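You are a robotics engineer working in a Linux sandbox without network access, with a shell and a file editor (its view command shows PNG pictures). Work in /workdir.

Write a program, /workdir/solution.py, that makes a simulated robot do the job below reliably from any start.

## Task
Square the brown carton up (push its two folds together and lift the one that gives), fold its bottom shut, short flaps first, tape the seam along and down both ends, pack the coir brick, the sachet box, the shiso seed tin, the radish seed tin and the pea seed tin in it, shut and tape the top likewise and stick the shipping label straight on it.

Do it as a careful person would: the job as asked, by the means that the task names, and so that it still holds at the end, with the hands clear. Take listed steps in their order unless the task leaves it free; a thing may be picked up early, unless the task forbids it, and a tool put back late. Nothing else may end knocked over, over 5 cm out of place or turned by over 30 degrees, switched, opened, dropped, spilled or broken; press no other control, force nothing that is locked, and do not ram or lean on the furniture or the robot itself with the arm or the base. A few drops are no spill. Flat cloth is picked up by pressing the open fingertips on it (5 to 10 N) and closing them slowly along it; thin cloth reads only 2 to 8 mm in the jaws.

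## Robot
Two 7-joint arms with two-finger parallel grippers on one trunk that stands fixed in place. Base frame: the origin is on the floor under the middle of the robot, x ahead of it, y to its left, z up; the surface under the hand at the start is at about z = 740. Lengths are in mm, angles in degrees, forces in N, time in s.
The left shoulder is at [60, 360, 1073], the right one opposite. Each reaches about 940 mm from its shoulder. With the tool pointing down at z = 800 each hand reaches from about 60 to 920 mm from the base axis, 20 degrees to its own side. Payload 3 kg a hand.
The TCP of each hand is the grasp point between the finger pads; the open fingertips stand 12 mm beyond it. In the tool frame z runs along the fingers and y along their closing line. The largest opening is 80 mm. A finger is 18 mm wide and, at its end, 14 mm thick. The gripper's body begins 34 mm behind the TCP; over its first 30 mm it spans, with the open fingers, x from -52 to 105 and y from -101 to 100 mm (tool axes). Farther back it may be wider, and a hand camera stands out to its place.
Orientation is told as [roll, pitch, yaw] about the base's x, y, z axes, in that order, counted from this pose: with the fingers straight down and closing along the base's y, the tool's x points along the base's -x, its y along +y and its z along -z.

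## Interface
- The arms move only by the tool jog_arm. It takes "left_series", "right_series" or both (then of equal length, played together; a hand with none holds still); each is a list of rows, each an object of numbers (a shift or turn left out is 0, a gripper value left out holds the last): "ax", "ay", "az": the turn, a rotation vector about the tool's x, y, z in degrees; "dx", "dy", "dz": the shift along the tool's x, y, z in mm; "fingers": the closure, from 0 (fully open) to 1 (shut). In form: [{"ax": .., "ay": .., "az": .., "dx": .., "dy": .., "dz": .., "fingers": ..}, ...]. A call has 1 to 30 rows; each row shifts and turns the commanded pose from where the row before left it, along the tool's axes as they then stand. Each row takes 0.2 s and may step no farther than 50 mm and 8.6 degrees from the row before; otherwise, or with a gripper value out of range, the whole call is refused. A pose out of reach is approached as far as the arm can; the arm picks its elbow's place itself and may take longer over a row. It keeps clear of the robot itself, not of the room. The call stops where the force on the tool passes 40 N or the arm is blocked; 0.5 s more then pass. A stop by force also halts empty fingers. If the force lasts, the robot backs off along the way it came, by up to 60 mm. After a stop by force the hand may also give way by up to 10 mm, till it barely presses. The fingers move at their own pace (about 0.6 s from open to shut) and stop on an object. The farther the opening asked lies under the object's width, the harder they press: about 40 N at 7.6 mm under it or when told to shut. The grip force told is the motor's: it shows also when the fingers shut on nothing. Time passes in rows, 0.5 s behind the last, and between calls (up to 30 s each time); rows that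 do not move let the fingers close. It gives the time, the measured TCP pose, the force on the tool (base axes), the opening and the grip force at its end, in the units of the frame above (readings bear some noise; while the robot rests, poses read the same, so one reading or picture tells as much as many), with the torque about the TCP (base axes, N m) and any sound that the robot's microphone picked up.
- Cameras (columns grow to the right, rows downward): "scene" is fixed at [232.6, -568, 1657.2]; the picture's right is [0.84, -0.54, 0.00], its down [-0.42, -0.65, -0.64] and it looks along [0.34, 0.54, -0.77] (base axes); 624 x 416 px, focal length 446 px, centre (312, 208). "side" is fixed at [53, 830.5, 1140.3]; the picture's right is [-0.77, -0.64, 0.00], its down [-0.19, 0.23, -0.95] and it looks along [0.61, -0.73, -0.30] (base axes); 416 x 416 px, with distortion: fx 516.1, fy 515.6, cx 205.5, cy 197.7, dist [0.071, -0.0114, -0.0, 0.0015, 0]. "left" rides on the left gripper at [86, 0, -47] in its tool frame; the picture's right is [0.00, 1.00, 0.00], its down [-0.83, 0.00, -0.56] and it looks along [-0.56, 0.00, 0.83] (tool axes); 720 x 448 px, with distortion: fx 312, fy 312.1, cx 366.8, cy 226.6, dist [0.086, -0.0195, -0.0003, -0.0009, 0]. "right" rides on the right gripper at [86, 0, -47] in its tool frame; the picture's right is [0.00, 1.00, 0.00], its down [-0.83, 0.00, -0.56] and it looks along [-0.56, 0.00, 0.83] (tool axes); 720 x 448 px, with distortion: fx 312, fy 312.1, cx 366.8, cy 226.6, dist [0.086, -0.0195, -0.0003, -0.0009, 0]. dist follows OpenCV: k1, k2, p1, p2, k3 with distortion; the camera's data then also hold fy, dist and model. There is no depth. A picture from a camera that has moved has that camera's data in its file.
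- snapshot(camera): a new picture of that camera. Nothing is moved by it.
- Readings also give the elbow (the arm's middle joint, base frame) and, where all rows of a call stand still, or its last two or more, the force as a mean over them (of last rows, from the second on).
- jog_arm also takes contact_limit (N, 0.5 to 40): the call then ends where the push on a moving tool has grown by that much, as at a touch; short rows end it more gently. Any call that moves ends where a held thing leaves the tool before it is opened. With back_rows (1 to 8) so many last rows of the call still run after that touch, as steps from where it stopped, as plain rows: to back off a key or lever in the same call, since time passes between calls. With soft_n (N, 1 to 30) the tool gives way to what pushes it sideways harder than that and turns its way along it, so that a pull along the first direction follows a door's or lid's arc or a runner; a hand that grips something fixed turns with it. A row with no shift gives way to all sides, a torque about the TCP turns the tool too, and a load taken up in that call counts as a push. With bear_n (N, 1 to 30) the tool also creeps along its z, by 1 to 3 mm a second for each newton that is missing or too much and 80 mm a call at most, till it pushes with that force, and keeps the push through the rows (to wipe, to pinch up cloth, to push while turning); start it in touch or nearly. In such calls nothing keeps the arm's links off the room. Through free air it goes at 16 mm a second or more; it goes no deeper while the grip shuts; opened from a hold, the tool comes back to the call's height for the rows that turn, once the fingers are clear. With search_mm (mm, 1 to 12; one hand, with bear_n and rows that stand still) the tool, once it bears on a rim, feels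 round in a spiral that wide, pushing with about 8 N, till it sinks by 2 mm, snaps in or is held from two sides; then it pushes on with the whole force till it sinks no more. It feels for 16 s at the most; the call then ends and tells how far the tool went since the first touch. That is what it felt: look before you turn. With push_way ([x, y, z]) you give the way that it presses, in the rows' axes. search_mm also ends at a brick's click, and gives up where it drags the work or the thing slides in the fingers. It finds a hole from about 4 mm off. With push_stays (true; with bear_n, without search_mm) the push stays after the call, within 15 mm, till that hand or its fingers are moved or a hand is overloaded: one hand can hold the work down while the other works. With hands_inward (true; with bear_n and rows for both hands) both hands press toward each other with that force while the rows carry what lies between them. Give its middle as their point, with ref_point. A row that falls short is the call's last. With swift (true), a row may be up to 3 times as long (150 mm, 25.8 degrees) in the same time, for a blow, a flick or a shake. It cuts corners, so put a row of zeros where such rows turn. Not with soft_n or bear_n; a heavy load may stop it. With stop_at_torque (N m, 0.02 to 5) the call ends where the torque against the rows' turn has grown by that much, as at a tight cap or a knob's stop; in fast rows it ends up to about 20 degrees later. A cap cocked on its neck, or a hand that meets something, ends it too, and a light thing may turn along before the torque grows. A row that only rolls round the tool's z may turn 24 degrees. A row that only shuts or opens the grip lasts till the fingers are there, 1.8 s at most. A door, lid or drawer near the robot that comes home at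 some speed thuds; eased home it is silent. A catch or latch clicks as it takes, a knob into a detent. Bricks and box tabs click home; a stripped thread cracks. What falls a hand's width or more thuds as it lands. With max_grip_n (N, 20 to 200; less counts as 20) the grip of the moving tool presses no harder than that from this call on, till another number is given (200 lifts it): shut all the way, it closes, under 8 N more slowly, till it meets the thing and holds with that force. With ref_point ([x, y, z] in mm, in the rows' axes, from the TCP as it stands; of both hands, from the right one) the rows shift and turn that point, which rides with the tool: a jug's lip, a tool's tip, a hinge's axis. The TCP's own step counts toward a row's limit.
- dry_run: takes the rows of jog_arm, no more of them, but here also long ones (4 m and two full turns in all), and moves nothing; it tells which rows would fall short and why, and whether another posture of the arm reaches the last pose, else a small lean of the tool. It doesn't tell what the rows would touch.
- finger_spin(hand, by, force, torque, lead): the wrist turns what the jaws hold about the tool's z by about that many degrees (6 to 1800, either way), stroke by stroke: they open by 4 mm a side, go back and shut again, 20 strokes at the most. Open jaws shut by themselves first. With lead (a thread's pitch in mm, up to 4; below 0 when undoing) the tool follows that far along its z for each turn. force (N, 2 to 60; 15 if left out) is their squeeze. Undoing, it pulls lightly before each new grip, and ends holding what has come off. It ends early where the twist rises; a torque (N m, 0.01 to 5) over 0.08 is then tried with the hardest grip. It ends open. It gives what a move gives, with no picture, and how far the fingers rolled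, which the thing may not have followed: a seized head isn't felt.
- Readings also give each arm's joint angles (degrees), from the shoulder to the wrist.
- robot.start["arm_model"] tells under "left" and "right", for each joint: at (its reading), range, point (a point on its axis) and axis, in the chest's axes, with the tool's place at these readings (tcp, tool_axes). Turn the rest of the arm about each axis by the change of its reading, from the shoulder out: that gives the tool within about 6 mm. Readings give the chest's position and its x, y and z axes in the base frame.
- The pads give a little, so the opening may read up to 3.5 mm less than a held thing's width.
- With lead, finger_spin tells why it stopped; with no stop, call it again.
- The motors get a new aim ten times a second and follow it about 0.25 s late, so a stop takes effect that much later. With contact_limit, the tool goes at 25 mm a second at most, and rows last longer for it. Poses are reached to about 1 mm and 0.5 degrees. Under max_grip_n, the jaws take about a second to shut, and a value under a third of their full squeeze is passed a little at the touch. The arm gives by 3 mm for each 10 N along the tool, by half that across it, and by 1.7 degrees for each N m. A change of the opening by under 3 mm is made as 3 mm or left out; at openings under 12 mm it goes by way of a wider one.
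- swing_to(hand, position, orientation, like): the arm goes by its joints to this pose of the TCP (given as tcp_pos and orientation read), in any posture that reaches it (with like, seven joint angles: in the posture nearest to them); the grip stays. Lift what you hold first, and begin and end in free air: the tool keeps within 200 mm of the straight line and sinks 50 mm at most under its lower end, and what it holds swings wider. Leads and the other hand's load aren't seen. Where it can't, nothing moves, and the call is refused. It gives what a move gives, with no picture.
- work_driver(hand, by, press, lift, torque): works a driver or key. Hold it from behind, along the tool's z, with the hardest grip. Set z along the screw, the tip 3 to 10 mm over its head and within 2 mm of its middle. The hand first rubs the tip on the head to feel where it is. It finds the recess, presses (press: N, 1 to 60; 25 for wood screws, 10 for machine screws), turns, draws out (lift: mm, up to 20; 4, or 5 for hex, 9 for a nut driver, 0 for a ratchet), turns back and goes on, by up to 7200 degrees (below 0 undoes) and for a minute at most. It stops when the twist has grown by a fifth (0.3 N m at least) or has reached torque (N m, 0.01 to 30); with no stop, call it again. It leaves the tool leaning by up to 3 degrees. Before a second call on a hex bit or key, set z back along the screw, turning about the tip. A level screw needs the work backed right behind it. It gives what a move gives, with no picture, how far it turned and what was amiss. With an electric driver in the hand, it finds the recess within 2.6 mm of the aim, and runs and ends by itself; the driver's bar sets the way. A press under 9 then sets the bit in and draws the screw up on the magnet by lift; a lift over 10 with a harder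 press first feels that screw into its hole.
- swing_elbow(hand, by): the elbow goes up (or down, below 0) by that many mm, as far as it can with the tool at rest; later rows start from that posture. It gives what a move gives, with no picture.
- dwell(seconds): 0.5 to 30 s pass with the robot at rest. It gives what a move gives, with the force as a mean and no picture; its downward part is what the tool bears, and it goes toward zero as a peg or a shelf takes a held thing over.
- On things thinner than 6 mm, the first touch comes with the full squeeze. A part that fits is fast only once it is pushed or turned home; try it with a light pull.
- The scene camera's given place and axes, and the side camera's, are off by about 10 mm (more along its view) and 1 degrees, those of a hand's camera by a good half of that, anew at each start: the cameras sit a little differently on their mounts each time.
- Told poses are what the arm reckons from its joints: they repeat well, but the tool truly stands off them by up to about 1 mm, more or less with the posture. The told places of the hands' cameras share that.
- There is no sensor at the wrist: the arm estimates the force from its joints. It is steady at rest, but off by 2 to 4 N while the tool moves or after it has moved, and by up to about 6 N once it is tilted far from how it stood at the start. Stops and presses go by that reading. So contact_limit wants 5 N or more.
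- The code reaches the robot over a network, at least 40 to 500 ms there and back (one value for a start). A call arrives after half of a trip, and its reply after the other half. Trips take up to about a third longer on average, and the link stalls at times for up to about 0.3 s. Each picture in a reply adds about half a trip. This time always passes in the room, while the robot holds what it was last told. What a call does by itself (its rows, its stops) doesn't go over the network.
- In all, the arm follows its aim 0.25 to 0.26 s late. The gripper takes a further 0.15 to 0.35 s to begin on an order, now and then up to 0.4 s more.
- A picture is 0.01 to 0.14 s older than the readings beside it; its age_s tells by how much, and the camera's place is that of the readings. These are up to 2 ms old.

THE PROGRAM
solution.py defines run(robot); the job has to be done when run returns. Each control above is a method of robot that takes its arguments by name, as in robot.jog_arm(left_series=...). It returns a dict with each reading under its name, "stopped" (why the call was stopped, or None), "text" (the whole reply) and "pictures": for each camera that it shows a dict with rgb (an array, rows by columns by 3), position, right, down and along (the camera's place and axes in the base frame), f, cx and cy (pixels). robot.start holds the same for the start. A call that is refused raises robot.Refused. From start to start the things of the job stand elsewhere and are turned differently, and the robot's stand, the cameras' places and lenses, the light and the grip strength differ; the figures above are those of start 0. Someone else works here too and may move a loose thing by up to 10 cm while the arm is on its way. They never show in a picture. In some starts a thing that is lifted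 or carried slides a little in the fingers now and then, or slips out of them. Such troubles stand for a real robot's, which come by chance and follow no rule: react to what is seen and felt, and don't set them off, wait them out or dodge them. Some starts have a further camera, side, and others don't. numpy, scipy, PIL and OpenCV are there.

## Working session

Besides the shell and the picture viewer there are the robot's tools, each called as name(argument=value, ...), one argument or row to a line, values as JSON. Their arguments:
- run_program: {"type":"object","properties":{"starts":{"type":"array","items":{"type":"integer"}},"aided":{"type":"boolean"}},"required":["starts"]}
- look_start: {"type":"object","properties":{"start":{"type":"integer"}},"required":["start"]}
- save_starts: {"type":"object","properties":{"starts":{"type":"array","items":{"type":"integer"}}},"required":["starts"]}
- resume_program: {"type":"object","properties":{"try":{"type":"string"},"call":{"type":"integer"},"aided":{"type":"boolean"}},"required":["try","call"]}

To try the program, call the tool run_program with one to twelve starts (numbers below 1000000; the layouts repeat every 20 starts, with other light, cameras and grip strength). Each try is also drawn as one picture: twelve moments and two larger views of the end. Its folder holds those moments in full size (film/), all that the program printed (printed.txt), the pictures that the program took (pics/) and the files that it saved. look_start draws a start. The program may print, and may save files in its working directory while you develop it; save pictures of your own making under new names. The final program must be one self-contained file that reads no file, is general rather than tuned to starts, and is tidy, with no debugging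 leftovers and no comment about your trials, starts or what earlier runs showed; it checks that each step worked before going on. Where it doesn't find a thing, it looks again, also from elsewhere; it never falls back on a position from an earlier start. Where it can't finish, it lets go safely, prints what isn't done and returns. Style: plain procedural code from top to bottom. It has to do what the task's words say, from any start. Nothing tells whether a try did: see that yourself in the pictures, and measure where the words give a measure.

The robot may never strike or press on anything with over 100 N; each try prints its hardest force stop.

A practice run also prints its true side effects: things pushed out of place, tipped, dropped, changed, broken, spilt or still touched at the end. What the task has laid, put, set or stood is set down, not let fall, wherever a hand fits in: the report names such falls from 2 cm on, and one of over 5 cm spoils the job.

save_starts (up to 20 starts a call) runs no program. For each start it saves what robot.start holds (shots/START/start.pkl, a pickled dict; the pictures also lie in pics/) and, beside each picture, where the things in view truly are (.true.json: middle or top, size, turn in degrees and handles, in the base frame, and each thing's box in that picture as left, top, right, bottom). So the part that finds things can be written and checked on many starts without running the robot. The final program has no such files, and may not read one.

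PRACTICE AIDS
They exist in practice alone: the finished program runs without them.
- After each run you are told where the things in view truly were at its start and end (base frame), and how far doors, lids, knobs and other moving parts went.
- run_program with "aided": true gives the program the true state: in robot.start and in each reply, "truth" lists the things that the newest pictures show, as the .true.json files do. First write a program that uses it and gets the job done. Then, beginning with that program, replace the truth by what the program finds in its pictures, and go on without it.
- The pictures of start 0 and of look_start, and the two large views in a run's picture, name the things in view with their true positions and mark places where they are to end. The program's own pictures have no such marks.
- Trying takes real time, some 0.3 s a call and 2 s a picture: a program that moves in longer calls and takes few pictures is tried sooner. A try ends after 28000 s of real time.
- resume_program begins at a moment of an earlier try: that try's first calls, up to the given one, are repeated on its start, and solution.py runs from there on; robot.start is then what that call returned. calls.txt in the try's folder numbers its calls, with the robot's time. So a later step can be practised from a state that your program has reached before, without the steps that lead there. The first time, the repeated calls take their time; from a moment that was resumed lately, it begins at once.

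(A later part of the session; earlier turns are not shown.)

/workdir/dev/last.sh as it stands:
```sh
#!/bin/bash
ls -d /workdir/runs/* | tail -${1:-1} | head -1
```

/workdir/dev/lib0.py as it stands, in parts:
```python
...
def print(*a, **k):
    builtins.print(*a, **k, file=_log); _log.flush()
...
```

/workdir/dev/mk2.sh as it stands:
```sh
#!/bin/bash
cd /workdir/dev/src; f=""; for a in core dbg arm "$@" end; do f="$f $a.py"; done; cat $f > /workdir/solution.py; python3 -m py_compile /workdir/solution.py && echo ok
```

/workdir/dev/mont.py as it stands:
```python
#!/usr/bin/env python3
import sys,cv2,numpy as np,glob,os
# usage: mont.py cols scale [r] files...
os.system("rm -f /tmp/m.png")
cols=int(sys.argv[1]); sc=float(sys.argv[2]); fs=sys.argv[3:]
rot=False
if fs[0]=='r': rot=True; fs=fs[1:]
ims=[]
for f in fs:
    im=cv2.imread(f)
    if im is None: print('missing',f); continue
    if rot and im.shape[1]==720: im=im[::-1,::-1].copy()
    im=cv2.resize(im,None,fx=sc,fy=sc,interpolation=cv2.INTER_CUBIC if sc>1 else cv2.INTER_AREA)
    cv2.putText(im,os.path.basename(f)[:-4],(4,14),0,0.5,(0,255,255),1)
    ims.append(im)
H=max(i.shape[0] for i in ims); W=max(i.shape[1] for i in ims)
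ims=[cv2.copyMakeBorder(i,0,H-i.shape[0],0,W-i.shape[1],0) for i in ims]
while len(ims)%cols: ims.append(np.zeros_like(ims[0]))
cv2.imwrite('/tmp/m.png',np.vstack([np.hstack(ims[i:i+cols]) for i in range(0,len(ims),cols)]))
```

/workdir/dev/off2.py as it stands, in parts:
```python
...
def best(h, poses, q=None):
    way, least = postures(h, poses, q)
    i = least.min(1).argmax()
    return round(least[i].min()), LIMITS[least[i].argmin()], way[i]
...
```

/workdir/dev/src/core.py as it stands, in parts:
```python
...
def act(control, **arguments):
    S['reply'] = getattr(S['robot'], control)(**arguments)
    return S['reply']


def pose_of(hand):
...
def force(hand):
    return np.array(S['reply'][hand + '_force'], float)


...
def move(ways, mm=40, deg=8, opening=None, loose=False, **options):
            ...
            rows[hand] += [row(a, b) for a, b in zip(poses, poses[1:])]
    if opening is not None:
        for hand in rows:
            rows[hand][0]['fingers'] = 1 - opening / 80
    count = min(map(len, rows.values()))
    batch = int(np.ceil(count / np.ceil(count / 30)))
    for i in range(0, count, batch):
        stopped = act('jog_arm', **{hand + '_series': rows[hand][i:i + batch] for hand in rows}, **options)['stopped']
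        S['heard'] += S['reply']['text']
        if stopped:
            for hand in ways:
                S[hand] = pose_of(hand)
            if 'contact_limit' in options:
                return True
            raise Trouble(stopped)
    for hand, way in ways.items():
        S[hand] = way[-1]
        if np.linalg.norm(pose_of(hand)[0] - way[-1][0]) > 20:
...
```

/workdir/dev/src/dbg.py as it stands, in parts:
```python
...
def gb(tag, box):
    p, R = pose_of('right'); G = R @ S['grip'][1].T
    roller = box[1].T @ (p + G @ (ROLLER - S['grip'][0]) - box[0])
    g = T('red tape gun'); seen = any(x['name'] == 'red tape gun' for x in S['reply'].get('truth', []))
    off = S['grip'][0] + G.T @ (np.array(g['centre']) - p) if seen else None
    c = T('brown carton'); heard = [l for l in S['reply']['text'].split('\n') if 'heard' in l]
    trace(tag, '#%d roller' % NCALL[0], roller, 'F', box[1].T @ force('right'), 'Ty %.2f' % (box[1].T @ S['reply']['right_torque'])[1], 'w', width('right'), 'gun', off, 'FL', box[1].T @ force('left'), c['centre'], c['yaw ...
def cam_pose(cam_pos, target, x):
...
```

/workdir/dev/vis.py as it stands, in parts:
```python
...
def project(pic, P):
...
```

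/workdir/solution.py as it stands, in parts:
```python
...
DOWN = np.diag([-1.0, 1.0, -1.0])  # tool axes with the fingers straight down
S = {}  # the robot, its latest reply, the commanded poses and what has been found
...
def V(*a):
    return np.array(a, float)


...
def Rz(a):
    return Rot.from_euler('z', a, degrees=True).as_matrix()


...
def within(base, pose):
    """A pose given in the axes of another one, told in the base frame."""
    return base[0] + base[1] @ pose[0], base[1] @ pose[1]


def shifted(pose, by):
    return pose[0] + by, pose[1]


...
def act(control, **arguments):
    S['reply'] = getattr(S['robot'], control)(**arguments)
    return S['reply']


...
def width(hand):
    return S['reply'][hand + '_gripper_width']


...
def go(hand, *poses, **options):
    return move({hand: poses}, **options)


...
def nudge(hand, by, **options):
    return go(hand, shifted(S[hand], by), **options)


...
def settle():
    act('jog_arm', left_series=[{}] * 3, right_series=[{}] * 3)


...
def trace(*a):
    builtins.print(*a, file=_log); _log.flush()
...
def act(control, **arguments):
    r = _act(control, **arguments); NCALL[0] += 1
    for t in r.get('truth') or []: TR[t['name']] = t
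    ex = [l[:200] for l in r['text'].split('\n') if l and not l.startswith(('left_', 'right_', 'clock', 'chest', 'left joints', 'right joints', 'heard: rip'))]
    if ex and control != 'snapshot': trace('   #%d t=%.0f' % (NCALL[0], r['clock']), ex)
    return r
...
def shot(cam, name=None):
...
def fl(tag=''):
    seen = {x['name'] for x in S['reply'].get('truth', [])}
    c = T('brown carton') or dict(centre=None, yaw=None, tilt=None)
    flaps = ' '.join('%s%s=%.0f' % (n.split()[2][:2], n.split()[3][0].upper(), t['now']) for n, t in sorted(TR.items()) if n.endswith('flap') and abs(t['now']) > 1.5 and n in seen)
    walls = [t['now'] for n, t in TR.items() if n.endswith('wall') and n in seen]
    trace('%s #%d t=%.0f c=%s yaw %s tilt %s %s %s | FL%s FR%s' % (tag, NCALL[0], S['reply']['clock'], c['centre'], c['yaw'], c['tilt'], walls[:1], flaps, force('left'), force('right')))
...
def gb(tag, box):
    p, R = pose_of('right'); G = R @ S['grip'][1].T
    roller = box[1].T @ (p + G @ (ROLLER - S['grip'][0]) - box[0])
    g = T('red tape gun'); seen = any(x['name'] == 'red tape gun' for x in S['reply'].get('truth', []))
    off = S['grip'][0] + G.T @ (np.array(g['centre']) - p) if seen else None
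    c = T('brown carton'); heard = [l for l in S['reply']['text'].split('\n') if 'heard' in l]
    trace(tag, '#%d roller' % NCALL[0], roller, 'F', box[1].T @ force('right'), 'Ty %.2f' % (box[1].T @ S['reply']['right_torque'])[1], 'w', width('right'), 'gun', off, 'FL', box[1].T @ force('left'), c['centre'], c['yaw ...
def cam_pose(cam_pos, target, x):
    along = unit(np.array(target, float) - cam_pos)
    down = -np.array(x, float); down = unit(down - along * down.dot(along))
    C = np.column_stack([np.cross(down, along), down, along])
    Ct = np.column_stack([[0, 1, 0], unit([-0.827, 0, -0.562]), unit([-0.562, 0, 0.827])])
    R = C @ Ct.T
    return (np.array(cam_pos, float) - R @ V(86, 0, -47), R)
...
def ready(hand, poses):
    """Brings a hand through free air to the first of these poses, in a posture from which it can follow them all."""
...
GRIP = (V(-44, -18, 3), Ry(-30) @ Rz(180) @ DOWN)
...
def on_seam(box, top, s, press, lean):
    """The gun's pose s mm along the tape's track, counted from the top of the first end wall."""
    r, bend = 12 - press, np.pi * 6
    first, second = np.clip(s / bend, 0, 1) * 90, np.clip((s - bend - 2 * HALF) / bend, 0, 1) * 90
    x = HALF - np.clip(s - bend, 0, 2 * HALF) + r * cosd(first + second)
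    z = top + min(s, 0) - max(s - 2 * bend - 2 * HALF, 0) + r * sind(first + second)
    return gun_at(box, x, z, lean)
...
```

```bash
cd /workdir; cd $(dev/last.sh); cut -c1-190 log.txt | tail -16; tail -18 calls.txt | tr '\n' ' '; python3 /workdir/dev/mont.py 2 1.0 c0.png c1.png
```

```text
   plan 14 1 15
   swung [ 43.  29. -61. 100. 100.  82. -59.] -> [ 40.  27. -56. 100.  98.  80. -60.]
over #22 roller [ 169.7   -1.7 1050.1] F [-1.9  1.6 -1.2] Ty -0.07 w 21.9 gun [ 2.4 -0.8  0.8] FL [ 0.9  0.2 -0.7] [614.0, 13.0, 866.0] 130.0 
 qL [ -95.   20.  102.  128.   11.   83. -132.] qR [ 40.  27. -57. 100.  97.  80. -59.]
ready left direct 21/q3
 qL [-100.   -7.  136.  120.   10.   45.  -19.] qR [ 40.  27. -57. 100.  97.  80. -59.]
held #27 t=417 c=[614.0, 13.0, 866.0] yaw 130.0 tilt 90 [90.3] baB=90 frB=90 leB=91 riB=91 | FL[ 0.6  0.8 16.9] FR[-0.7  0.7 -1.1]
near #29 roller [148.4  -3.3 892. ] F [-1.4  0.3 -1.4] Ty -0.19 w 21.9 gun [ 2.3 -0.5  0.9] FL [-0.1  0.5 16.9] [614.0, 13.0, 866.0] 130.0 
 qL [-104.  -18.  141.  124.   24.   33.  -30.] qR [ 37.  37. -50. 108. 108.  80. -74.]
grip force 19.8
p -4 #34 roller [128.6  -3.6 890.2] F [-0.9  0.6 -1.2] Ty -0.13 w 21.9 gun [ 3.1 -0.9  0.4] FL [-0.4  0.6 16.8] [614.0, 13.0, 866.0] 130.0 
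p -1 #36 roller [128.3  -3.7 889. ] F [ 3.   1.3 -0.4] Ty -0.36 w 21.9 gun [ 3.1 -0.5  0.6] FL [-0.8  0.5 17.1] [614.0, 13.0, 866.0] 130.0 
p 1 #38 roller [127.6  -3.9 888.1] F [ 4.9  0.9 -0.5] Ty -0.51 w 21.9 gun [ 2.1 -0.1  0.4] FL [-1.   0.6 17.1] [614.0, 13.0, 866.0] 130.0 
p 3 #40 roller [126.   -3.8 888.3] F [ 4.5  0.9 -0.5] Ty -0.61 w 22.4 gun [2.2 0.4 0.4] FL [-1.1  0.4 17. ] [614.0, 13.0, 866.0] 130.0 
p 5 #42 roller [124.4  -3.4 887.9] F [ 4.8  0.8 -0.8] Ty -0.64 w 22.7 gun [2.5 1.2 0.7] FL [-1.   0.7 16.9] [614.0, 13.0, 866.0] 130.0 
round #44 roller [ 91.   -2.8 942.1] F [-1.1  1.5 -0.6] Ty -0.17 w 22.1 gun [2.6 0.7 0.7] FL [-0.6  0.7 16.8] [614.0, 13.0, 866.0] 130.0 
232 420.1 s jog_arm 233 421.6 s jog_arm 234 421.9 s snapshot 235 422.4 s snapshot 236 423.0 s snapshot 237 425.2 s jog_arm 238 426.7 s jog_arm 239 427.9 s jog_arm 240 429.4 s jog_arm 241 430.4 s jog_arm 242 431.9 s jog_arm 243 433.0 s jog_arm 244 434.5 s jog_arm 245 435.7 s jog_arm 246 437.1 s jog_arm 247 441.1 s jog_arm 248 442.7 s jog_arm 249 443.1 s snapshot 
```

View /tmp/m.png

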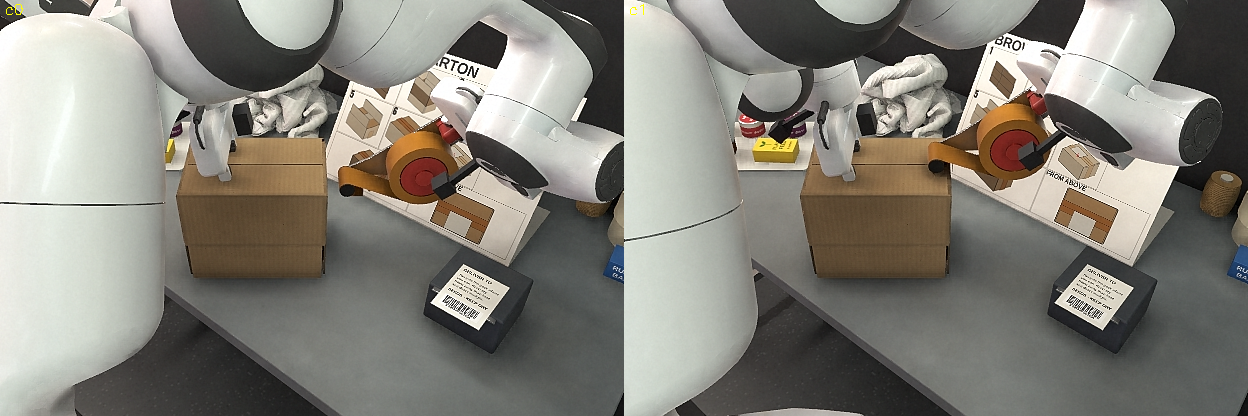

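```bash
cd /workdir; grep -l max_grip_n runs/*/solution.py dev/*.py; grep -h max_grip_n dev/*.py | head; cd dev/src; cat > t7.py <<'E'
def trial():
    box = (V(555, -36, 0), Rz(-50)); top = 918.75; S['grip'] = GRIP
    for n in (60, 150, 200):
        act('jog_arm', right_series=[{'fingers': 1}, {}, {}], max_grip_n=n); trace(n, S['reply']['right_grasp_force'], width('right'))
    go('right', on_seam(box, top, 40, -8, -20), mm=8, deg=4)
    for p in (-2, 1, 3):
        go('right', on_seam(box, top, 40, p, -20), mm=4); settle(); gb('p %d' % p, box)
    for s_ in (70, 100, 135):
        go('right', on_seam(box, top, s_, 3, -20), mm=6); settle(); gb('s %d' % s_, box)
    go('right', on_seam(box, top, 135, -10, -20)); shot('scene', 'c0')
    nudge('right', V(0, 0, 100)); gb('up', box)
    go('right', shifted(S['right'], V(0, -200, 0)), loose=True); shot('scene', 'c1')
    nudge('left', V(0, 0, 50)); shot('side'); fl('let go')
    go('left', shifted(S['left'], V(0, 0, 60)))
    ready('left', [cam_pose(within(box, (V(260, 120, 1040), DOWN))[0], V(555, -36, 880), V(0, 0, 1))]); shot('left', 'l0')
E
../mk2.sh carry tape t7
```

```text
runs/041_start16/solution.py
dev/e30.py
        grip(right=1, max_grip_n=n); wait(4); brief('max %d' % n, ['right'])
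ok
```

```bash
cd /workdir/dev/src; sed -i "s/    box = (V(555, -36, 0), Rz(-50)); top = 918.75; S\['grip'\] = GRIP/    box = (V(555, -36, 0), Rz(-50)); top = 918.75; S['grip'] = GRIP; S['shelf'] = 690; S['centre'] = box[0]/" t7.py; ../mk2.sh carry tape t7
```

```text
ok
```

resume_program(
  try="060_start16",
  call=248,
  aided=true,
)

```text
start 16: the program ran to its end; ended at 485 s after 29 calls; force stops 0; side effects: kit gun is still touched; picture: runs/061_start16/film.png
truly, at the start (base frame, mm): brown carton middle [560.0, 105.0, 742.0], turned -90.0 degrees; coir brick middle [514.0, 429.0, 763.0], turned 44.0 degrees; brown carton inside top [515.0, 105.0, 818.0], turned -90.0 degrees; sachet box middle [606.0, 323.0, 761.0], turned 37.0 degrees; shiso seed tin middle [691.0, 368.0, 766.0], turned 33.0 degrees; radish seed tin middle [631.0, 438.0, 766.0], turned 43.0 degrees; pea seed tin middle [571.0, 507.0, 766.0], turned 53.0 degrees; shipping label middle [622.0, -400.0, 815.0], turned -90.0 degrees; brown carton back bottom flap middle [471.0, -45.0, 751.0], turned to 0.0 degrees (shut 90.0, open 0.0); brown carton right bottom flap middle [475.0, -80.0, 744.0], turned to -0.0 degrees (shut 90.0, open 0.0); brown carton back wall middle [560.0, -45.0, 751.0], turned to 178.0 degrees (shut 90.0, open 0.0); brown carton right wall middle [560.0, -80.0, 744.0], turned to 2.0 degrees (shut 90.0, open 0.0); picking board middle [595.0, 406.0, 743.0], turned 41.0 degrees; brown carton back top flap middle [649.0, -45.0, 751.0], turned to 0.0 degrees (shut 90.0, open 0.0); brown carton right top flap middle [645.0, -80.0, 744.0], turned to -0.0 degrees (shut 90.0, open 0.0); brown carton front bottom flap middle [471.0,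 105.0, 742.0], turned to 0.0 degrees (shut 90.0, open 0.0)
truly, at the end (base frame, mm): brown carton middle [614.0, 13.0, 866.0], turned 130.0 degrees; coir brick middle [514.0, 429.0, 763.0], turned 44.0 degrees; brown carton inside top [555.0, -36.0, 911.0], turned 130.0 degrees; sachet box middle [606.0, 323.0, 761.0], turned 37.0 degrees; shiso seed tin middle [691.0, 368.0, 766.0], turned 33.0 degrees; radish seed tin middle [631.0, 438.0, 766.0], turned 43.0 degrees; pea seed tin middle [571.0, 507.0, 766.0], turned 53.0 degrees; red tape gun middle [613.0, -305.0, 1150.0], turned 133.0 degrees; brown carton front bottom flap middle [585.0, -11.0, 917.0], turned to 90.4 degrees (shut 90.0, open 0.0); brown carton left bottom flap middle [602.0, -92.0, 913.0], turned to 91.1 degrees (shut 90.0, open 0.0); brown carton back bottom flap middle [525.0, -61.0, 917.0], turned to 90.4 degrees (shut 90.0, open 0.0); brown carton right bottom flap middle [507.0, 20.0, 912.0], turned to 91.1 degrees (shut 90.0, open 0.0); brown carton left wall middle [627.0, -121.0, 866.0], turned to 89.6 degrees (shut 90.0, open 0.0); brown carton back wall middle [496.0, -85.0, 866.0], turned to 90.4 degrees (shut 90.0, open 0.0); brown carton right wall middle [482.0, 49.0, 866.0], turned to 89.6 degrees (shut 90.0, open 0.0); brown carton front top flap middle [613.0, 13.0, 778.0], turned to 0.5 degrees (shut 90.0, open 0.0)
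truly, parts that move: brown carton back bottom flap turns from 90 (shut) to 0 (open) degrees: 0 at the start, 0 to 90.4 on the way, 90.4 at the end; brown carton right bottom flap turns from 90 (shut) to 0 (open) degrees: -0 at the start, -0 to 91.1 on the way, 91.1 at the end; brown carton back wall turns from 90 (shut) to 0 (open) degrees: 178 at the start, 90.3 to 178 on the way, 90.4 at the end; brown carton right wall turns from 90 (shut) to 0 (open) degrees: 2 at the start, 2 to 89.7 on the way, 89.6 at the end; brown carton back top flap turns from 90 (shut) to 0 (open) degrees: 0 at the start, 0 to 0.5 on the way, 0.3 at the end; brown carton right top flap turns from 90 (shut) to 0 (open) degrees: -0 at the start, -0 to 1.1 on the way, 1.1 at the end; brown carton front bottom flap turns from 90 (shut) to 0 (open) degrees: 0 at the start, 0 to 90.4 on the way, 90.4 at the end; brown carton front top flap turns from 90 (shut) to 0 (open) degrees: 0.4 at the start, 0.4 to 0.5 on the way, 0.5 at the end
```

```bash
cd /workdir; cd $(dev/last.sh); cut -c1-190 log.txt | tail -22; python3 /workdir/dev/mont.py 3 0.9 c0.png c1.png l0.png
```

```text
60 20.7 22.1
150 19.7 22.1
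200 19.6 22.1
p -2 #6 roller [ 91.7   0.4 933.9] F [-0.3  1.4  1.1] Ty 0.27 w 21.9 gun [ 3.1 -0.4  0.6] FL [-1.4  0.1 17.6] [614.0, 13.0, 866.0] 130.0 
   #7 t=456 ['heard: snap, rip']
p 1 #8 roller [ 90.    0.4 933.2] F [0.6 1.  5.8] Ty 0.62 w 21.9 gun [ 3.7 -1.2  0.4] FL [-1.1  0.3 17.5] [614.0, 13.0, 866.0] 130.0 
p 3 #10 roller [ 89.6   0.9 932.3] F [-0.4  1.   6.8] Ty 0.68 w 22.1 gun [ 3.5 -1.4  1. ] FL [-0.9 -0.  17. ] [614.0, 13.0, 866.0] 130.0 
s 70 #12 roller [ 59.8   0.9 932.1] F [1.  1.5 6.6] Ty 0.76 w 22.1 gun [ 3.3 -1.6  0.6] FL [-1.   0.3 16.9] [614.0, 13.0, 866.0] 130.0 
s 100 #14 roller [ 29.8   1.3 931.9] F [0.5 1.2 6.1] Ty 0.66 w 22.1 gun [ 3.9 -1.1  0.8] FL [-0.9  0.3 17.2] [614.0, 13.0, 866.0] 130.0 
s 135 #16 roller [ -5.3   1.3 931.7] F [-0.   0.1  5.7] Ty 0.68 w 22.1 gun [ 3.7 -0.6  0.3] FL [-1.   0.3 17.1] [614.0, 13.0, 866.0] 130.0 
   #19 t=474 ['heard: snap']
up #19 roller [  -2.1    1.2 1040.5] F [-1.6  0.8 -1. ] Ty -0.04 w 21.9 gun [ 5.3 -0.5  1.6] FL [-1.1 -0.2 17.6] [614.0, 13.0, 866.0] 130.0 ['heard: snap']
let go #23 t=478 c=[614.0, 13.0, 866.0] yaw 130.0 tilt 90 [89.6] baB=90 frB=90 riB=91 | FL[ 1.4 -1.4 -0.7] FR[-1.2  1.9 -1.4]
ready left direct -99/jp
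   best -99/jp
   #25 t=482 ['left hand out of reach, approached as far as the arm can: row 5 (row 5: the arm is stretched; short by 4.0 mm and 1.0 degrees)']
TROUBLE the left hand fell short of its aim
 qL [-130.  -59.  146.   40.   28.  114.  -16.] qR [ 54. -28. -50. 134.  51.  31. -66.]
 #25 t=482 c=[614.0, 13.0, 866.0] yaw 130.0 tilt 90 [89.6] baB=90 frB=90 riB=91 | FL[ 0.3 -0.5  0.3] FR[-0.7  0.9 -2.1]
left [ 607.4  -48.6 1005.8] [-6.0, 25.9, -44.8]
right [ 612.5 -306.5 1202.4] [36.2, -54.5, 9.2]
missing l0.png[ WARN:0@0.030] global loadsave.cpp:275 findDecoder imread_('l0.png'): can't open/read file: check file path/integrity
```

View /tmp/m.png

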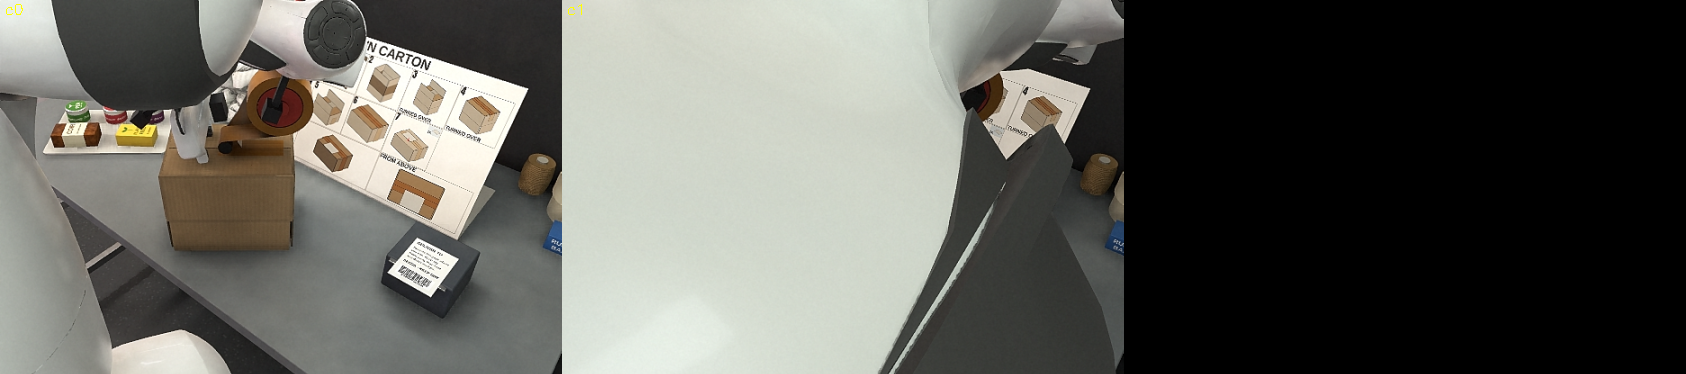

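```bash
cd /workdir; cd $(dev/last.sh); ls film; python3 -c "
import cv2; im=cv2.imread('film.png'); print(im.shape); h=im.shape[0]; cv2.imwrite('/tmp/m.png', im[int(h*0.6):])"
```

```text
00_361s.png
01_381s.png
02_381s.png
03_406s.png
04_428s.png
05_452s.png
06_452s.png
07_472s.png
08_477s.png
09_484s.png
10_484s.png
11_485s.png
(1000, 1280, 3)
```

View /tmp/m.png

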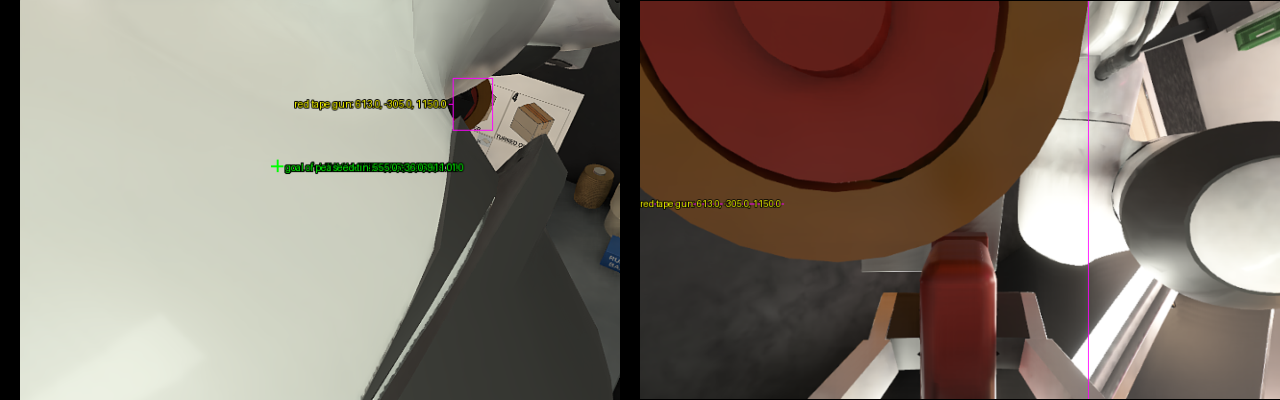

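```bash
cd /workdir/dev/src; cat > t7.py <<'E'
def view(box, x, name):
    ready('left', [within(box, (V(x, 20, 1010), (Rz(180) if x > 0 else np.eye(3)) @ DOWN))]); shot('left', name)
def trial():
    box = (V(555, -36, 0), Rz(-50)); top = 918.75; S['grip'] = GRIP; S['shelf'] = 690; S['centre'] = box[0]
    S['load']['right'] = [GRIP[1].T @ (at - GRIP[0]) for at in (V(36, 10, 0), V(115, -35, 0))]
    nudge('right', V(-100, -200, 0)); nudge('left', V(0, 0, 50))
    view(box, 140, 'l0')
E
../mk2.sh carry tape t7
```

```text
ok
```

resume_program(
  try="061_start16",
  call=271,
  aided=true,
)

```text
start 16: the program ran to its end; ended at 492 s after 6 calls; force stops 0; side effects: kit gun is still touched; picture: runs/062_start16/film.png
truly, at the start (base frame, mm): brown carton middle [560.0, 105.0, 742.0], turned -90.0 degrees; coir brick middle [514.0, 429.0, 763.0], turned 44.0 degrees; brown carton inside top [515.0, 105.0, 818.0], turned -90.0 degrees; sachet box middle [606.0, 323.0, 761.0], turned 37.0 degrees; shiso seed tin middle [691.0, 368.0, 766.0], turned 33.0 degrees; radish seed tin middle [631.0, 438.0, 766.0], turned 43.0 degrees; pea seed tin middle [571.0, 507.0, 766.0], turned 53.0 degrees; shipping label middle [622.0, -400.0, 815.0], turned -90.0 degrees; brown carton back bottom flap middle [471.0, -45.0, 751.0], turned to 0.0 degrees (shut 90.0, open 0.0); brown carton right bottom flap middle [475.0, -80.0, 744.0], turned to -0.0 degrees (shut 90.0, open 0.0); brown carton back wall middle [560.0, -45.0, 751.0], turned to 178.0 degrees (shut 90.0, open 0.0); brown carton right wall middle [560.0, -80.0, 744.0], turned to 2.0 degrees (shut 90.0, open 0.0); picking board middle [595.0, 406.0, 743.0], turned 41.0 degrees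; brown carton back top flap middle [649.0, -45.0, 751.0], turned to 0.0 degrees (shut 90.0, open 0.0); brown carton right top flap middle [645.0, -80.0, 744.0], turned to -0.0 degrees (shut 90.0, open 0.0); brown carton front bottom flap middle [471.0, 105.0, 742.0], turned to 0.0 degrees (shut 90.0, open 0.0)
truly, at the end (base frame, mm): brown carton middle [614.0, 13.0, 866.0], turned 130.0 degrees; coir brick middle [514.0, 429.0, 763.0], turned 44.0 degrees; brown carton inside top [555.0, -36.0, 911.0], turned 130.0 degrees; sachet box middle [606.0, 323.0, 761.0], turned 37.0 degrees; shiso seed tin middle [691.0, 368.0, 766.0], turned 33.0 degrees; radish seed tin middle [631.0, 438.0, 766.0], turned 43.0 degrees; pea seed tin middle [571.0, 507.0, 766.0], turned 53.0 degrees; red tape gun middle [514.0, -505.0, 1150.0], turned 133.0 degrees; brown carton left bottom flap middle [602.0, -92.0, 913.0], turned to 91.1 degrees (shut 90.0, open 0.0); brown carton left wall middle [627.0, -121.0, 866.0], turned to 89.6 degrees (shut 90.0, open 0.0); brown carton front bottom flap middle [585.0, -11.0, 917.0], turned to 90.4 degrees (shut 90.0, open 0.0); brown carton back bottom flap middle [525.0, -61.0, 917.0], turned to 90.4 degrees (shut 90.0, open 0.0); brown carton back wall middle [496.0, -85.0, 866.0], turned to 90.4 degrees (shut 90.0, open 0.0); brown carton left top flap middle [627.0, -121.0, 782.0], turned to 0.0 degrees (shut 90.0, open 0.0); brown carton right bottom flap middle [507.0, 20.0, 912.0], turned to 91.1 degrees (shut 90.0, open 0.0); brown carton front top flap middle [613.0, 13.0, 778.0], turned to 0.5 degrees (shut 90.0, open 0.0)
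truly, parts that move: brown carton back bottom flap turns from 90 (shut) to 0 (open) degrees: 0 at the start, 0 to 90.4 on the way, 90.4 at the end; brown carton right bottom flap turns from 90 (shut) to 0 (open) degrees: -0 at the start, -0 to 91.1 on the way, 91.1 at the end; brown carton back wall turns from 90 (shut) to 0 (open) degrees: 178 at the start, 90.4 to 178 on the way, 90.4 at the end; brown carton right wall turns from 90 (shut) to 0 (open) degrees: 2 at the start, 2 to 89.6 on the way, 89.6 at the end; brown carton back top flap turns from 90 (shut) to 0 (open) degrees: 0 at the start, 0 to 0 on the way, 0 at the end; brown carton right top flap turns from 90 (shut) to 0 (open) degrees: -0 at the start, -0 to 1.1 on the way, 1.1 at the end; brown carton front bottom flap turns from 90 (shut) to 0 (open) degrees: 0 at the start, 0 to 90.4 on the way, 90.4 at the end; brown carton left bottom flap turns from 90 (shut) to 0 (open) degrees: 90.5 at the start, 90.5 to 91.1 on the way, 91.1 at the end
```

```bash
cd /workdir; cd $(dev/last.sh); cut -c1-190 log.txt | tail -22; python3 /workdir/dev/mont.py 1 1 l0.png
```

```text
ready left direct -1/q3
   best 34/q2
   plan 11 2 16
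   swung [  1.  17.  98.  90. -71.  71. -92.] -> [  0.  15.  97.  90. -69.  70. -92.]
   swung [  17.   58.   49.   50.  -40.   84. -178.] -> [  17.   58.   48.   50.  -39.   84. -178.]
```

View /tmp/m.png

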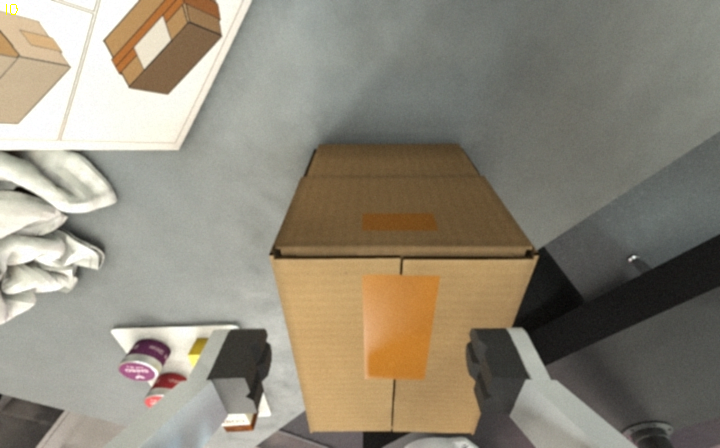

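```bash
cd /workdir/dev; cat > tp.py <<'E'
# tp.py pkl cx cy heading top : unfolds the tape's track
import sys, pickle
exec(open('/workdir/dev/vis.py').read())
def unfold(f, cx, cy, h, top):
    pic = pickle.load(open(f, 'rb')); R = Rot.from_euler('z', h, degrees=True).as_matrix()
    s, y = np.meshgrid(np.arange(-200, 200, 0.4), np.arange(-90, 90, 0.8))
    x = np.clip(s, -113.75, 113.75); z = top - np.maximum(abs(s) - 113.75, 0)
    uv = project(pic, np.stack([x, y, z], -1) @ R.T + [cx, cy, 0]).astype(np.float32)
    im = cv2.remap(pic['rgb'][:, :, ::-1].copy(), uv[..., 0], uv[..., 1], cv2.INTER_CUBIC)
    for k in range(-200, 200, 10): cv2.line(im, (int((k + 200) / 0.4), 0), (int((k + 200) / 0.4), 14 if k % 50 == 0 else 6), (255, 255, 255))
    for k in (-113.75, 113.75): cv2.line(im, (int((k + 200) / 0.4), 200), (int((k + 200) / 0.4), 225), (0, 255, 0))
    return im
a = list(map(float, sys.argv[1:5]))
cv2.imwrite('/tmp/m.png', np.vstack([unfold(f, *a) for f in sys.argv[5:]]))
E
python3 tp.py 555 -36 -50 918.75 ../runs/062_start16/l0.pkl
```

```text
(no output)
```

View /tmp/m.png

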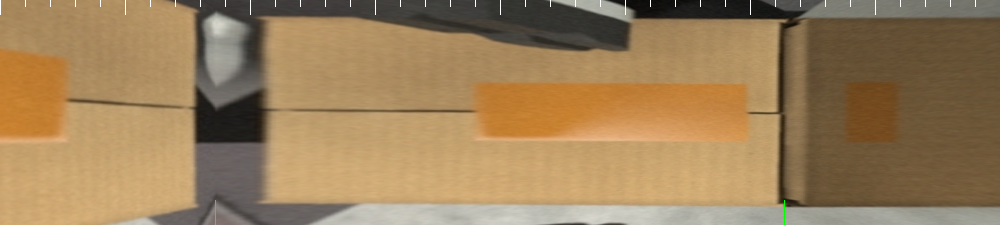

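```bash
cd /workdir/dev/src; python3 - <<'E'
s = open('dbg.py').read()
s = s.replace("heard = [l for l in S['reply']['text'].split('\\n') if 'heard' in l]", "heard = [l[7:] for l in S['heard'].split('\\n') if 'heard' in l]; S['heard'] = ''")
s = s.replace("'gun', off, 'FL', box[1].T @ force('left'), c['centre'], c['yaw'], heard or '')", "'gun', off, 'FL', box[1].T @ force('left'), [int(x) for x in c['centre'][:2]], int(c['yaw']), heard or '')")
open('dbg.py', 'w').write(s)
s = open('core.py').read()
s = s.replace("        S['heard'] += S['reply']['text']\n", "")
s = s.replace("""    S['reply'] = getattr(S['robot'], control)(**arguments)
""", """    S['reply'] = getattr(S['robot'], control)(**arguments)
    S['heard'] += S['reply']['text'] + '\\n'
""")
open('core.py', 'w').write(s)
E
cat > t7.py <<'E'
def trial():
    box = (V(555, -36, 0), Rz(-50)); top = 918.75; S['grip'] = GRIP; S['shelf'] = 690; S['centre'] = box[0]
    shot('right')
    go('right', on_seam(box, top, -45, -12, -10), mm=15, deg=4)
    for p in np.arange(-5, 9, 1.5):
        go('right', on_seam(box, top, -45, p, -10), mm=4); settle(); gb('p %.1f' % p, box)
    for s_ in (-35, -25, -15):
        go('right', on_seam(box, top, s_, p, -10), mm=4); settle(); gb('s %.1f' % s_, box)
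    go('right', on_seam(box, top, -15, -12, -10), on_seam(box, top, 60, -40, -10), on_seam(box, top, 60, -20, -45), mm=15, deg=4)
    for p in np.arange(-12, 3, 1.5):
        go('right', on_seam(box, top, 60, p, -45), mm=4); settle(); gb('top p %.1f' % p, box)
E
../mk2.sh carry tape t7
```

```text
ok
```

resume_program(
  try="060_start16",
  call=236,
  aided=true,
)

```text
start 16: the program ran to its end; ended at 494 s after 49 calls; force stops 0; side effects: kit carton back bottom is still touched; kit carton front bottom is still touched; kit gun is still touched; picture: runs/063_start16/film.png
truly, at the start (base frame, mm): brown carton middle [560.0, 105.0, 742.0], turned -90.0 degrees; coir brick middle [514.0, 429.0, 763.0], turned 44.0 degrees; brown carton inside top [515.0, 105.0, 818.0], turned -90.0 degrees; sachet box middle [606.0, 323.0, 761.0], turned 37.0 degrees; shiso seed tin middle [691.0, 368.0, 766.0], turned 33.0 degrees; radish seed tin middle [631.0, 438.0, 766.0], turned 43.0 degrees; pea seed tin middle [571.0, 507.0, 766.0], turned 53.0 degrees; shipping label middle [622.0, -400.0, 815.0], turned -90.0 degrees; brown carton back bottom flap middle [471.0, -45.0, 751.0], turned to 0.0 degrees (shut 90.0, open 0.0); brown carton right bottom flap middle [475.0, -80.0, 744.0], turned to -0.0 degrees (shut 90.0, open 0.0); brown carton back wall middle [560.0, -45.0, 751.0], turned to 178.0 degrees (shut 90.0, open 0.0); brown carton right wall middle [560.0, -80.0, 744.0], turned to 2.0 degrees (shut 90.0, open 0.0); picking board middle [595.0, 406.0, 743.0], turned 41.0 degrees; brown carton back top flap middle [649.0, -45.0, 751.0], turned to 0.0 degrees (shut 90.0, open 0.0); brown carton right top flap middle [645.0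, -80.0, 744.0], turned to -0.0 degrees (shut 90.0, open 0.0); brown carton front bottom flap middle [471.0, 105.0, 742.0], turned to 0.0 degrees (shut 90.0, open 0.0)
truly, at the end (base frame, mm): brown carton middle [614.0, 13.0, 866.0], turned 130.0 degrees; coir brick middle [514.0, 429.0, 763.0], turned 44.0 degrees; brown carton inside top [555.0, -37.0, 911.0], turned 130.0 degrees; sachet box middle [606.0, 323.0, 761.0], turned 37.0 degrees; shiso seed tin middle [691.0, 368.0, 766.0], turned 33.0 degrees; radish seed tin middle [631.0, 438.0, 766.0], turned 43.0 degrees; pea seed tin middle [571.0, 507.0, 766.0], turned 53.0 degrees; shipping label middle [622.0, -400.0, 815.0], turned -90.0 degrees; brown carton right bottom flap middle [507.0, 20.0, 912.0], turned to 91.1 degrees (shut 90.0, open 0.0); brown carton back bottom flap middle [525.0, -61.0, 917.0], turned to 90.4 degrees (shut 90.0, open 0.0); brown carton front bottom flap middle [585.0, -12.0, 917.0], turned to 90.4 degrees (shut 90.0, open 0.0); red tape gun middle [686.0, -192.0, 992.0], turned 131.0 degrees; brown carton right wall middle [483.0, 49.0, 866.0], turned to 89.6 degrees (shut 90.0, open 0.0); brown carton back wall middle [496.0, -86.0, 866.0], turned to 90.4 degrees (shut 90.0, open 0.0); brown carton left bottom flap middle [603.0, -92.0, 913.0], turned to 90.7 degrees (shut 90.0, open 0.0); brown carton right top flap middle [483.0, 49.0, 781.0], turned to 1.1 degrees (shut 90.0, open 0.0)
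truly, parts that move: brown carton back bottom flap turns from 90 (shut) to 0 (open) degrees: 0 at the start, 0 to 90.4 on the way, 90.4 at the end; brown carton right bottom flap turns from 90 (shut) to 0 (open) degrees: -0 at the start, -0 to 91.2 on the way, 91.1 at the end; brown carton back wall turns from 90 (shut) to 0 (open) degrees: 178 at the start, 90.3 to 178 on the way, 90.4 at the end; brown carton right wall turns from 90 (shut) to 0 (open) degrees: 2 at the start, 2 to 89.7 on the way, 89.6 at the end; brown carton back top flap turns from 90 (shut) to 0 (open) degrees: 0 at the start, 0 to 0.5 on the way, 0.3 at the end; brown carton right top flap turns from 90 (shut) to 0 (open) degrees: -0 at the start, -0 to 1.1 on the way, 1.1 at the end; brown carton front bottom flap turns from 90 (shut) to 0 (open) degrees: 0 at the start, 0 to 90.4 on the way, 90.4 at the end; brown carton front top flap turns from 90 (shut) to 0 (open) degrees: 0.4 at the start, 0.4 to 0.4 on the way, 0.4 at the end
```

```bash
cd /workdir; cd $(dev/last.sh); sed 's/gun \[.*FL//' log.txt | cut -c1-190 | tail -26
```

```text
p -5.0 #4 roller [130.5   1.1 873.6] F [-1.3  0.7 -1.7] Ty 0.16 w 21.9  [-1.2  0.1 17.4] [614, 13] 130 
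p -3.5 #6 roller [129.4   1.4 874.1] F [-0.6  0.7 -2.5] Ty 0.21 w 21.9  [-1.6  0.  17.6] [614, 13] 130 
p -2.0 #8 roller [128.    1.3 874. ] F [-0.8  1.3 -2.4] Ty 0.17 w 21.9  [-1.4  0.  17.6] [614, 13] 130 
p -0.5 #10 roller [127.2   1.  873.3] F [-0.4  1.2 -2.6] Ty -0.14 w 21.9  [-1.5  0.2 17.5] [614, 13] 130 
p 1.0 #12 roller [126.8   1.1 873.5] F [ 0.8  1.  -1.3] Ty -0.34 w 21.9  [-1.6  0.  17.5] [614, 13] 130 
p 2.5 #14 roller [126.4   0.8 873.7] F [ 1.7  1.6 -1.7] Ty -0.43 w 21.9  [-1.5  0.1 17.9] [614, 13] 130 
p 4.0 #16 roller [125.7   0.6 873.1] F [ 2.2  1.3 -1.2] Ty -0.48 w 21.9  [-1.6  0.1 17.4] [614, 13] 130 
p 5.5 #18 roller [123.9   0.7 873.9] F [ 2.9  2.1 -1.6] Ty -0.50 w 22.1  [-1.8  0.2 17.8] [614, 13] 130 
p 7.0 #20 roller [122.4   0.4 873.4] F [ 2.2  2.  -1.4] Ty -0.53 w 22.4  [-1.7  0.2 17.7] [614, 13] 130 
p 8.5 #22 roller [121.1   0.8 873.6] F [ 2.3  1.7 -1.8] Ty -0.55 w 22.4  [-1.7  0.1 17.6] [614, 13] 130 ['rip']
s -35.0 #24 roller [120.9   1.  883.1] F [ 1.6  0.9 -2.5] Ty -0.49 w 22.4  [-1.9  0.3 17.7] [614, 13] 130 
s -25.0 #26 roller [120.9   0.5 892.8] F [ 1.8  1.4 -1.6] Ty -0.34 w 22.4  [-2.  -0.  17.3] [614, 13] 130 
s -15.0 #28 roller [120.5   0.6 903.2] F [ 2.1  1.2 -2.5] Ty -0.40 w 22.7  [-1.9  0.2 17.5] [614, 13] 130 
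top p -12.0 #31 roller [ 72.4   0.9 942.2] F [-1.3 -0.3 -0.7] Ty -0.08 w 21.9  [-1.4  0.2 17.3] [614, 13] 130 ['rip']
top p -10.5 #33 roller [ 73.    0.6 940.9] F [-1.3  0.  -0.8] Ty -0.07 w 21.9  [-1.6  0.1 17.2] [614, 13] 130 
top p -9.0 #35 roller [ 72.    0.7 939.6] F [-0.6  0.7 -0.7] Ty -0.05 w 21.9  [-1.2  0.2 17.3] [614, 13] 130 
top p -7.5 #37 roller [ 72.6   0.9 937.9] F [ 0.   0.  -0.7] Ty -0.02 w 21.9  [-1.4  0.2 17.4] [614, 13] 130 
top p -6.0 #39 roller [ 72.2   0.7 936.2] F [ 0.1 -0.7 -0.7] Ty -0.05 w 21.9  [-1.1  0.1 17.4] [614, 13] 130 
top p -4.5 #41 roller [ 72.1   1.  934.8] F [ 0.  -0.6  0. ] Ty -0.07 w 21.9  [-1.3  0.  17.1] [614, 13] 130 
top p -3.0 #43 roller [ 72.    1.  933.1] F [-0.3 -0.2  0.1] Ty -0.05 w 21.9  [-1.3  0.  17.4] [614, 13] 130 
top p -1.5 #45 roller [ 71.8   0.9 932.6] F [-0.3  0.5  0.6] Ty 0.31 w 21.9  [-1.   0.4 17.3] [614, 13] 130 
top p 0.0 #47 roller [ 71.1   0.7 932.4] F [0.1 1.  3.3] Ty 0.44 w 21.9  [-0.9  0.3 17.3] [614, 13] 130 
top p 1.5 #49 roller [ 70.7   0.8 931.8] F [-0.5  0.4  4.6] Ty 0.59 w 21.9  [-0.9  0.2 17.2] [614, 13] 130 ['rip']
```

```bash
cd /workdir/dev; cat > k11.py <<'E'
exec(open('off2.py').read())
from multiprocessing import Pool
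S['grip'] = GRIP
def job(a):
    y, psi = a; s = 'y %4d psi %3d: ' % a; l0, l1 = -52, 72
    for x in (430, 470, 520, 580, 640, 700):
        S['shelf'] = x + 30; ra, rb, rf = [], [], []
        for top in (919, 847):
            box = (V(x, y, 0), Rz(psi))
            P = lambda L: [on_seam(box, top, s_, 0, l) for s_, l in L]
            A = P(((-50, l0), (0, l0), (30, -20), (240, -10))); B = P(((245, 55), (265, l1), (322, l1)))
            ra.append(best('right', A)[:2]); rb.append(best('right', B)[:2])
        s += ' %3d%s %3d%s |' % (*min(ra), *min(rb))
    return s
with Pool(2) as p:
    for s in p.map(job, [(y, psi) for y in (-160, -80, 0, 80) for psi in (0, -20, -35, -45, -55)]): print(s)
E
export OMP_NUM_THREADS=1; time python3 k11.py
```

```text
y -160 psi   0:   17q4 -60q6 |  23q4 -57q5 | -99jp -15q5 | -99jp  -3q4 | -99jp   4q2 | -99jp  12q4 |
y -160 psi -20:    7q4  -2q5 |  14q4  -5q4 |  23q4  -6q4 | -99jp -13q5 | -99jp -18q5 | -99jp -12q5 |
y -160 psi -35:    8q4   6q4 |  14q4   8q4 |  22q4   9q4 |  32q4  13q4 |  12q2   8q5 | -99jp  -1q5 |
y -160 psi -45:   13q4  12q4 |  19q4  16q4 |  26q4  18q4 |  34q4  23q4 |  40q2  22q7 |  16q2  20q5 |
y -160 psi -55:   14q4  21q4 |  19q4  23q4 |  25q5  27q7 |  33q5  32q4 |  39q5  31q7 |  40q2  32q7 |
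y  -80 psi   0:   19q4 -18q4 |  23q2 -22q5 | -99jp -14q4 | -99jp  -4q4 | -99jp   0q5 | -99jp  14q4 |
y  -80 psi -20:   16q4   4q4 |  21q4   4q4 |  28q4   6q4 | -99jp   0q5 | -99jp  -8q5 | -99jp -21q5 |
y  -80 psi -35:   22q4   9ms |  26q4  19q4 |  32q4  20q4 |  38q4  22q7 |  25q2  18q5 | -99jp  12q5 |
y  -80 psi -45:   19q5  23ms |  24q4  27q4 |  31q5  29q4 |  38q5  32q7 |  43q2  31q7 |  25q2  29q7 |
y  -80 psi -55:   17q4  28co |  23q4  29co |  27q5  32co |  31q5  38tb |  35q5  38tb |  39q5  38tb |
y    0 psi   0:   25q4  -4q4 | -99jp  -9q5 | -99jp -18q5 | -99jp  -9q5 | -99jp   1q5 | -99jp   9q7 |
y    0 psi -20:   26q4  15ms |  30q4  17q4 |  36q4  18q4 | -99jp   8q5 | -99jp  -2q5 | -99jp  -9q5 |
y    0 psi -35:   28q4  15ms |  32q5  30q4 |  38q5  31q7 |  43q2  29q5 |  27q2  25q5 | -99jp  21q5 |
y    0 psi -45:   25q5   7co |  29q4  17co |  30q1  27co |  35q5  34co |  40q5  37q5 |  27q2  35q7 |
y    0 psi -55:   23q4 -11co |  26ms -11co |  27ms  -6co |  31q5   9co |  34q5  30co |  39q5  38tb |
y   80 psi   0:   26q2   5q5 | -99jp  -3q5 | -99jp -15q5 | -99jp -16q5 | -99jp  -9q5 | -99jp   0q7 |
y   80 psi -20:   36sh   9ms |  39q6  24q7 |  34q2  23q7 | -99jp  15q5 | -99jp   8q5 | -99jp   1q5 |
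y   80 psi -35:   30q5 -12co |  32q5  -3co |  36q5  14co |  42q5  30co |  23q2  33q5 | -99jp  30q5 |
y   80 psi -45:   22ms -26co |  26q1 -19co |  31q5 -13co |  34q5  -3co |  40q2  16co |  25q2  38tb |
y   80 psi -55:   25q5 -46co |  22ms -51co |  28ms -41co |  30q5 -18co |  35q5   9co |  40q2  37co |
real	0m19.530s
user	0m34.910s
sys	0m0.087s
```

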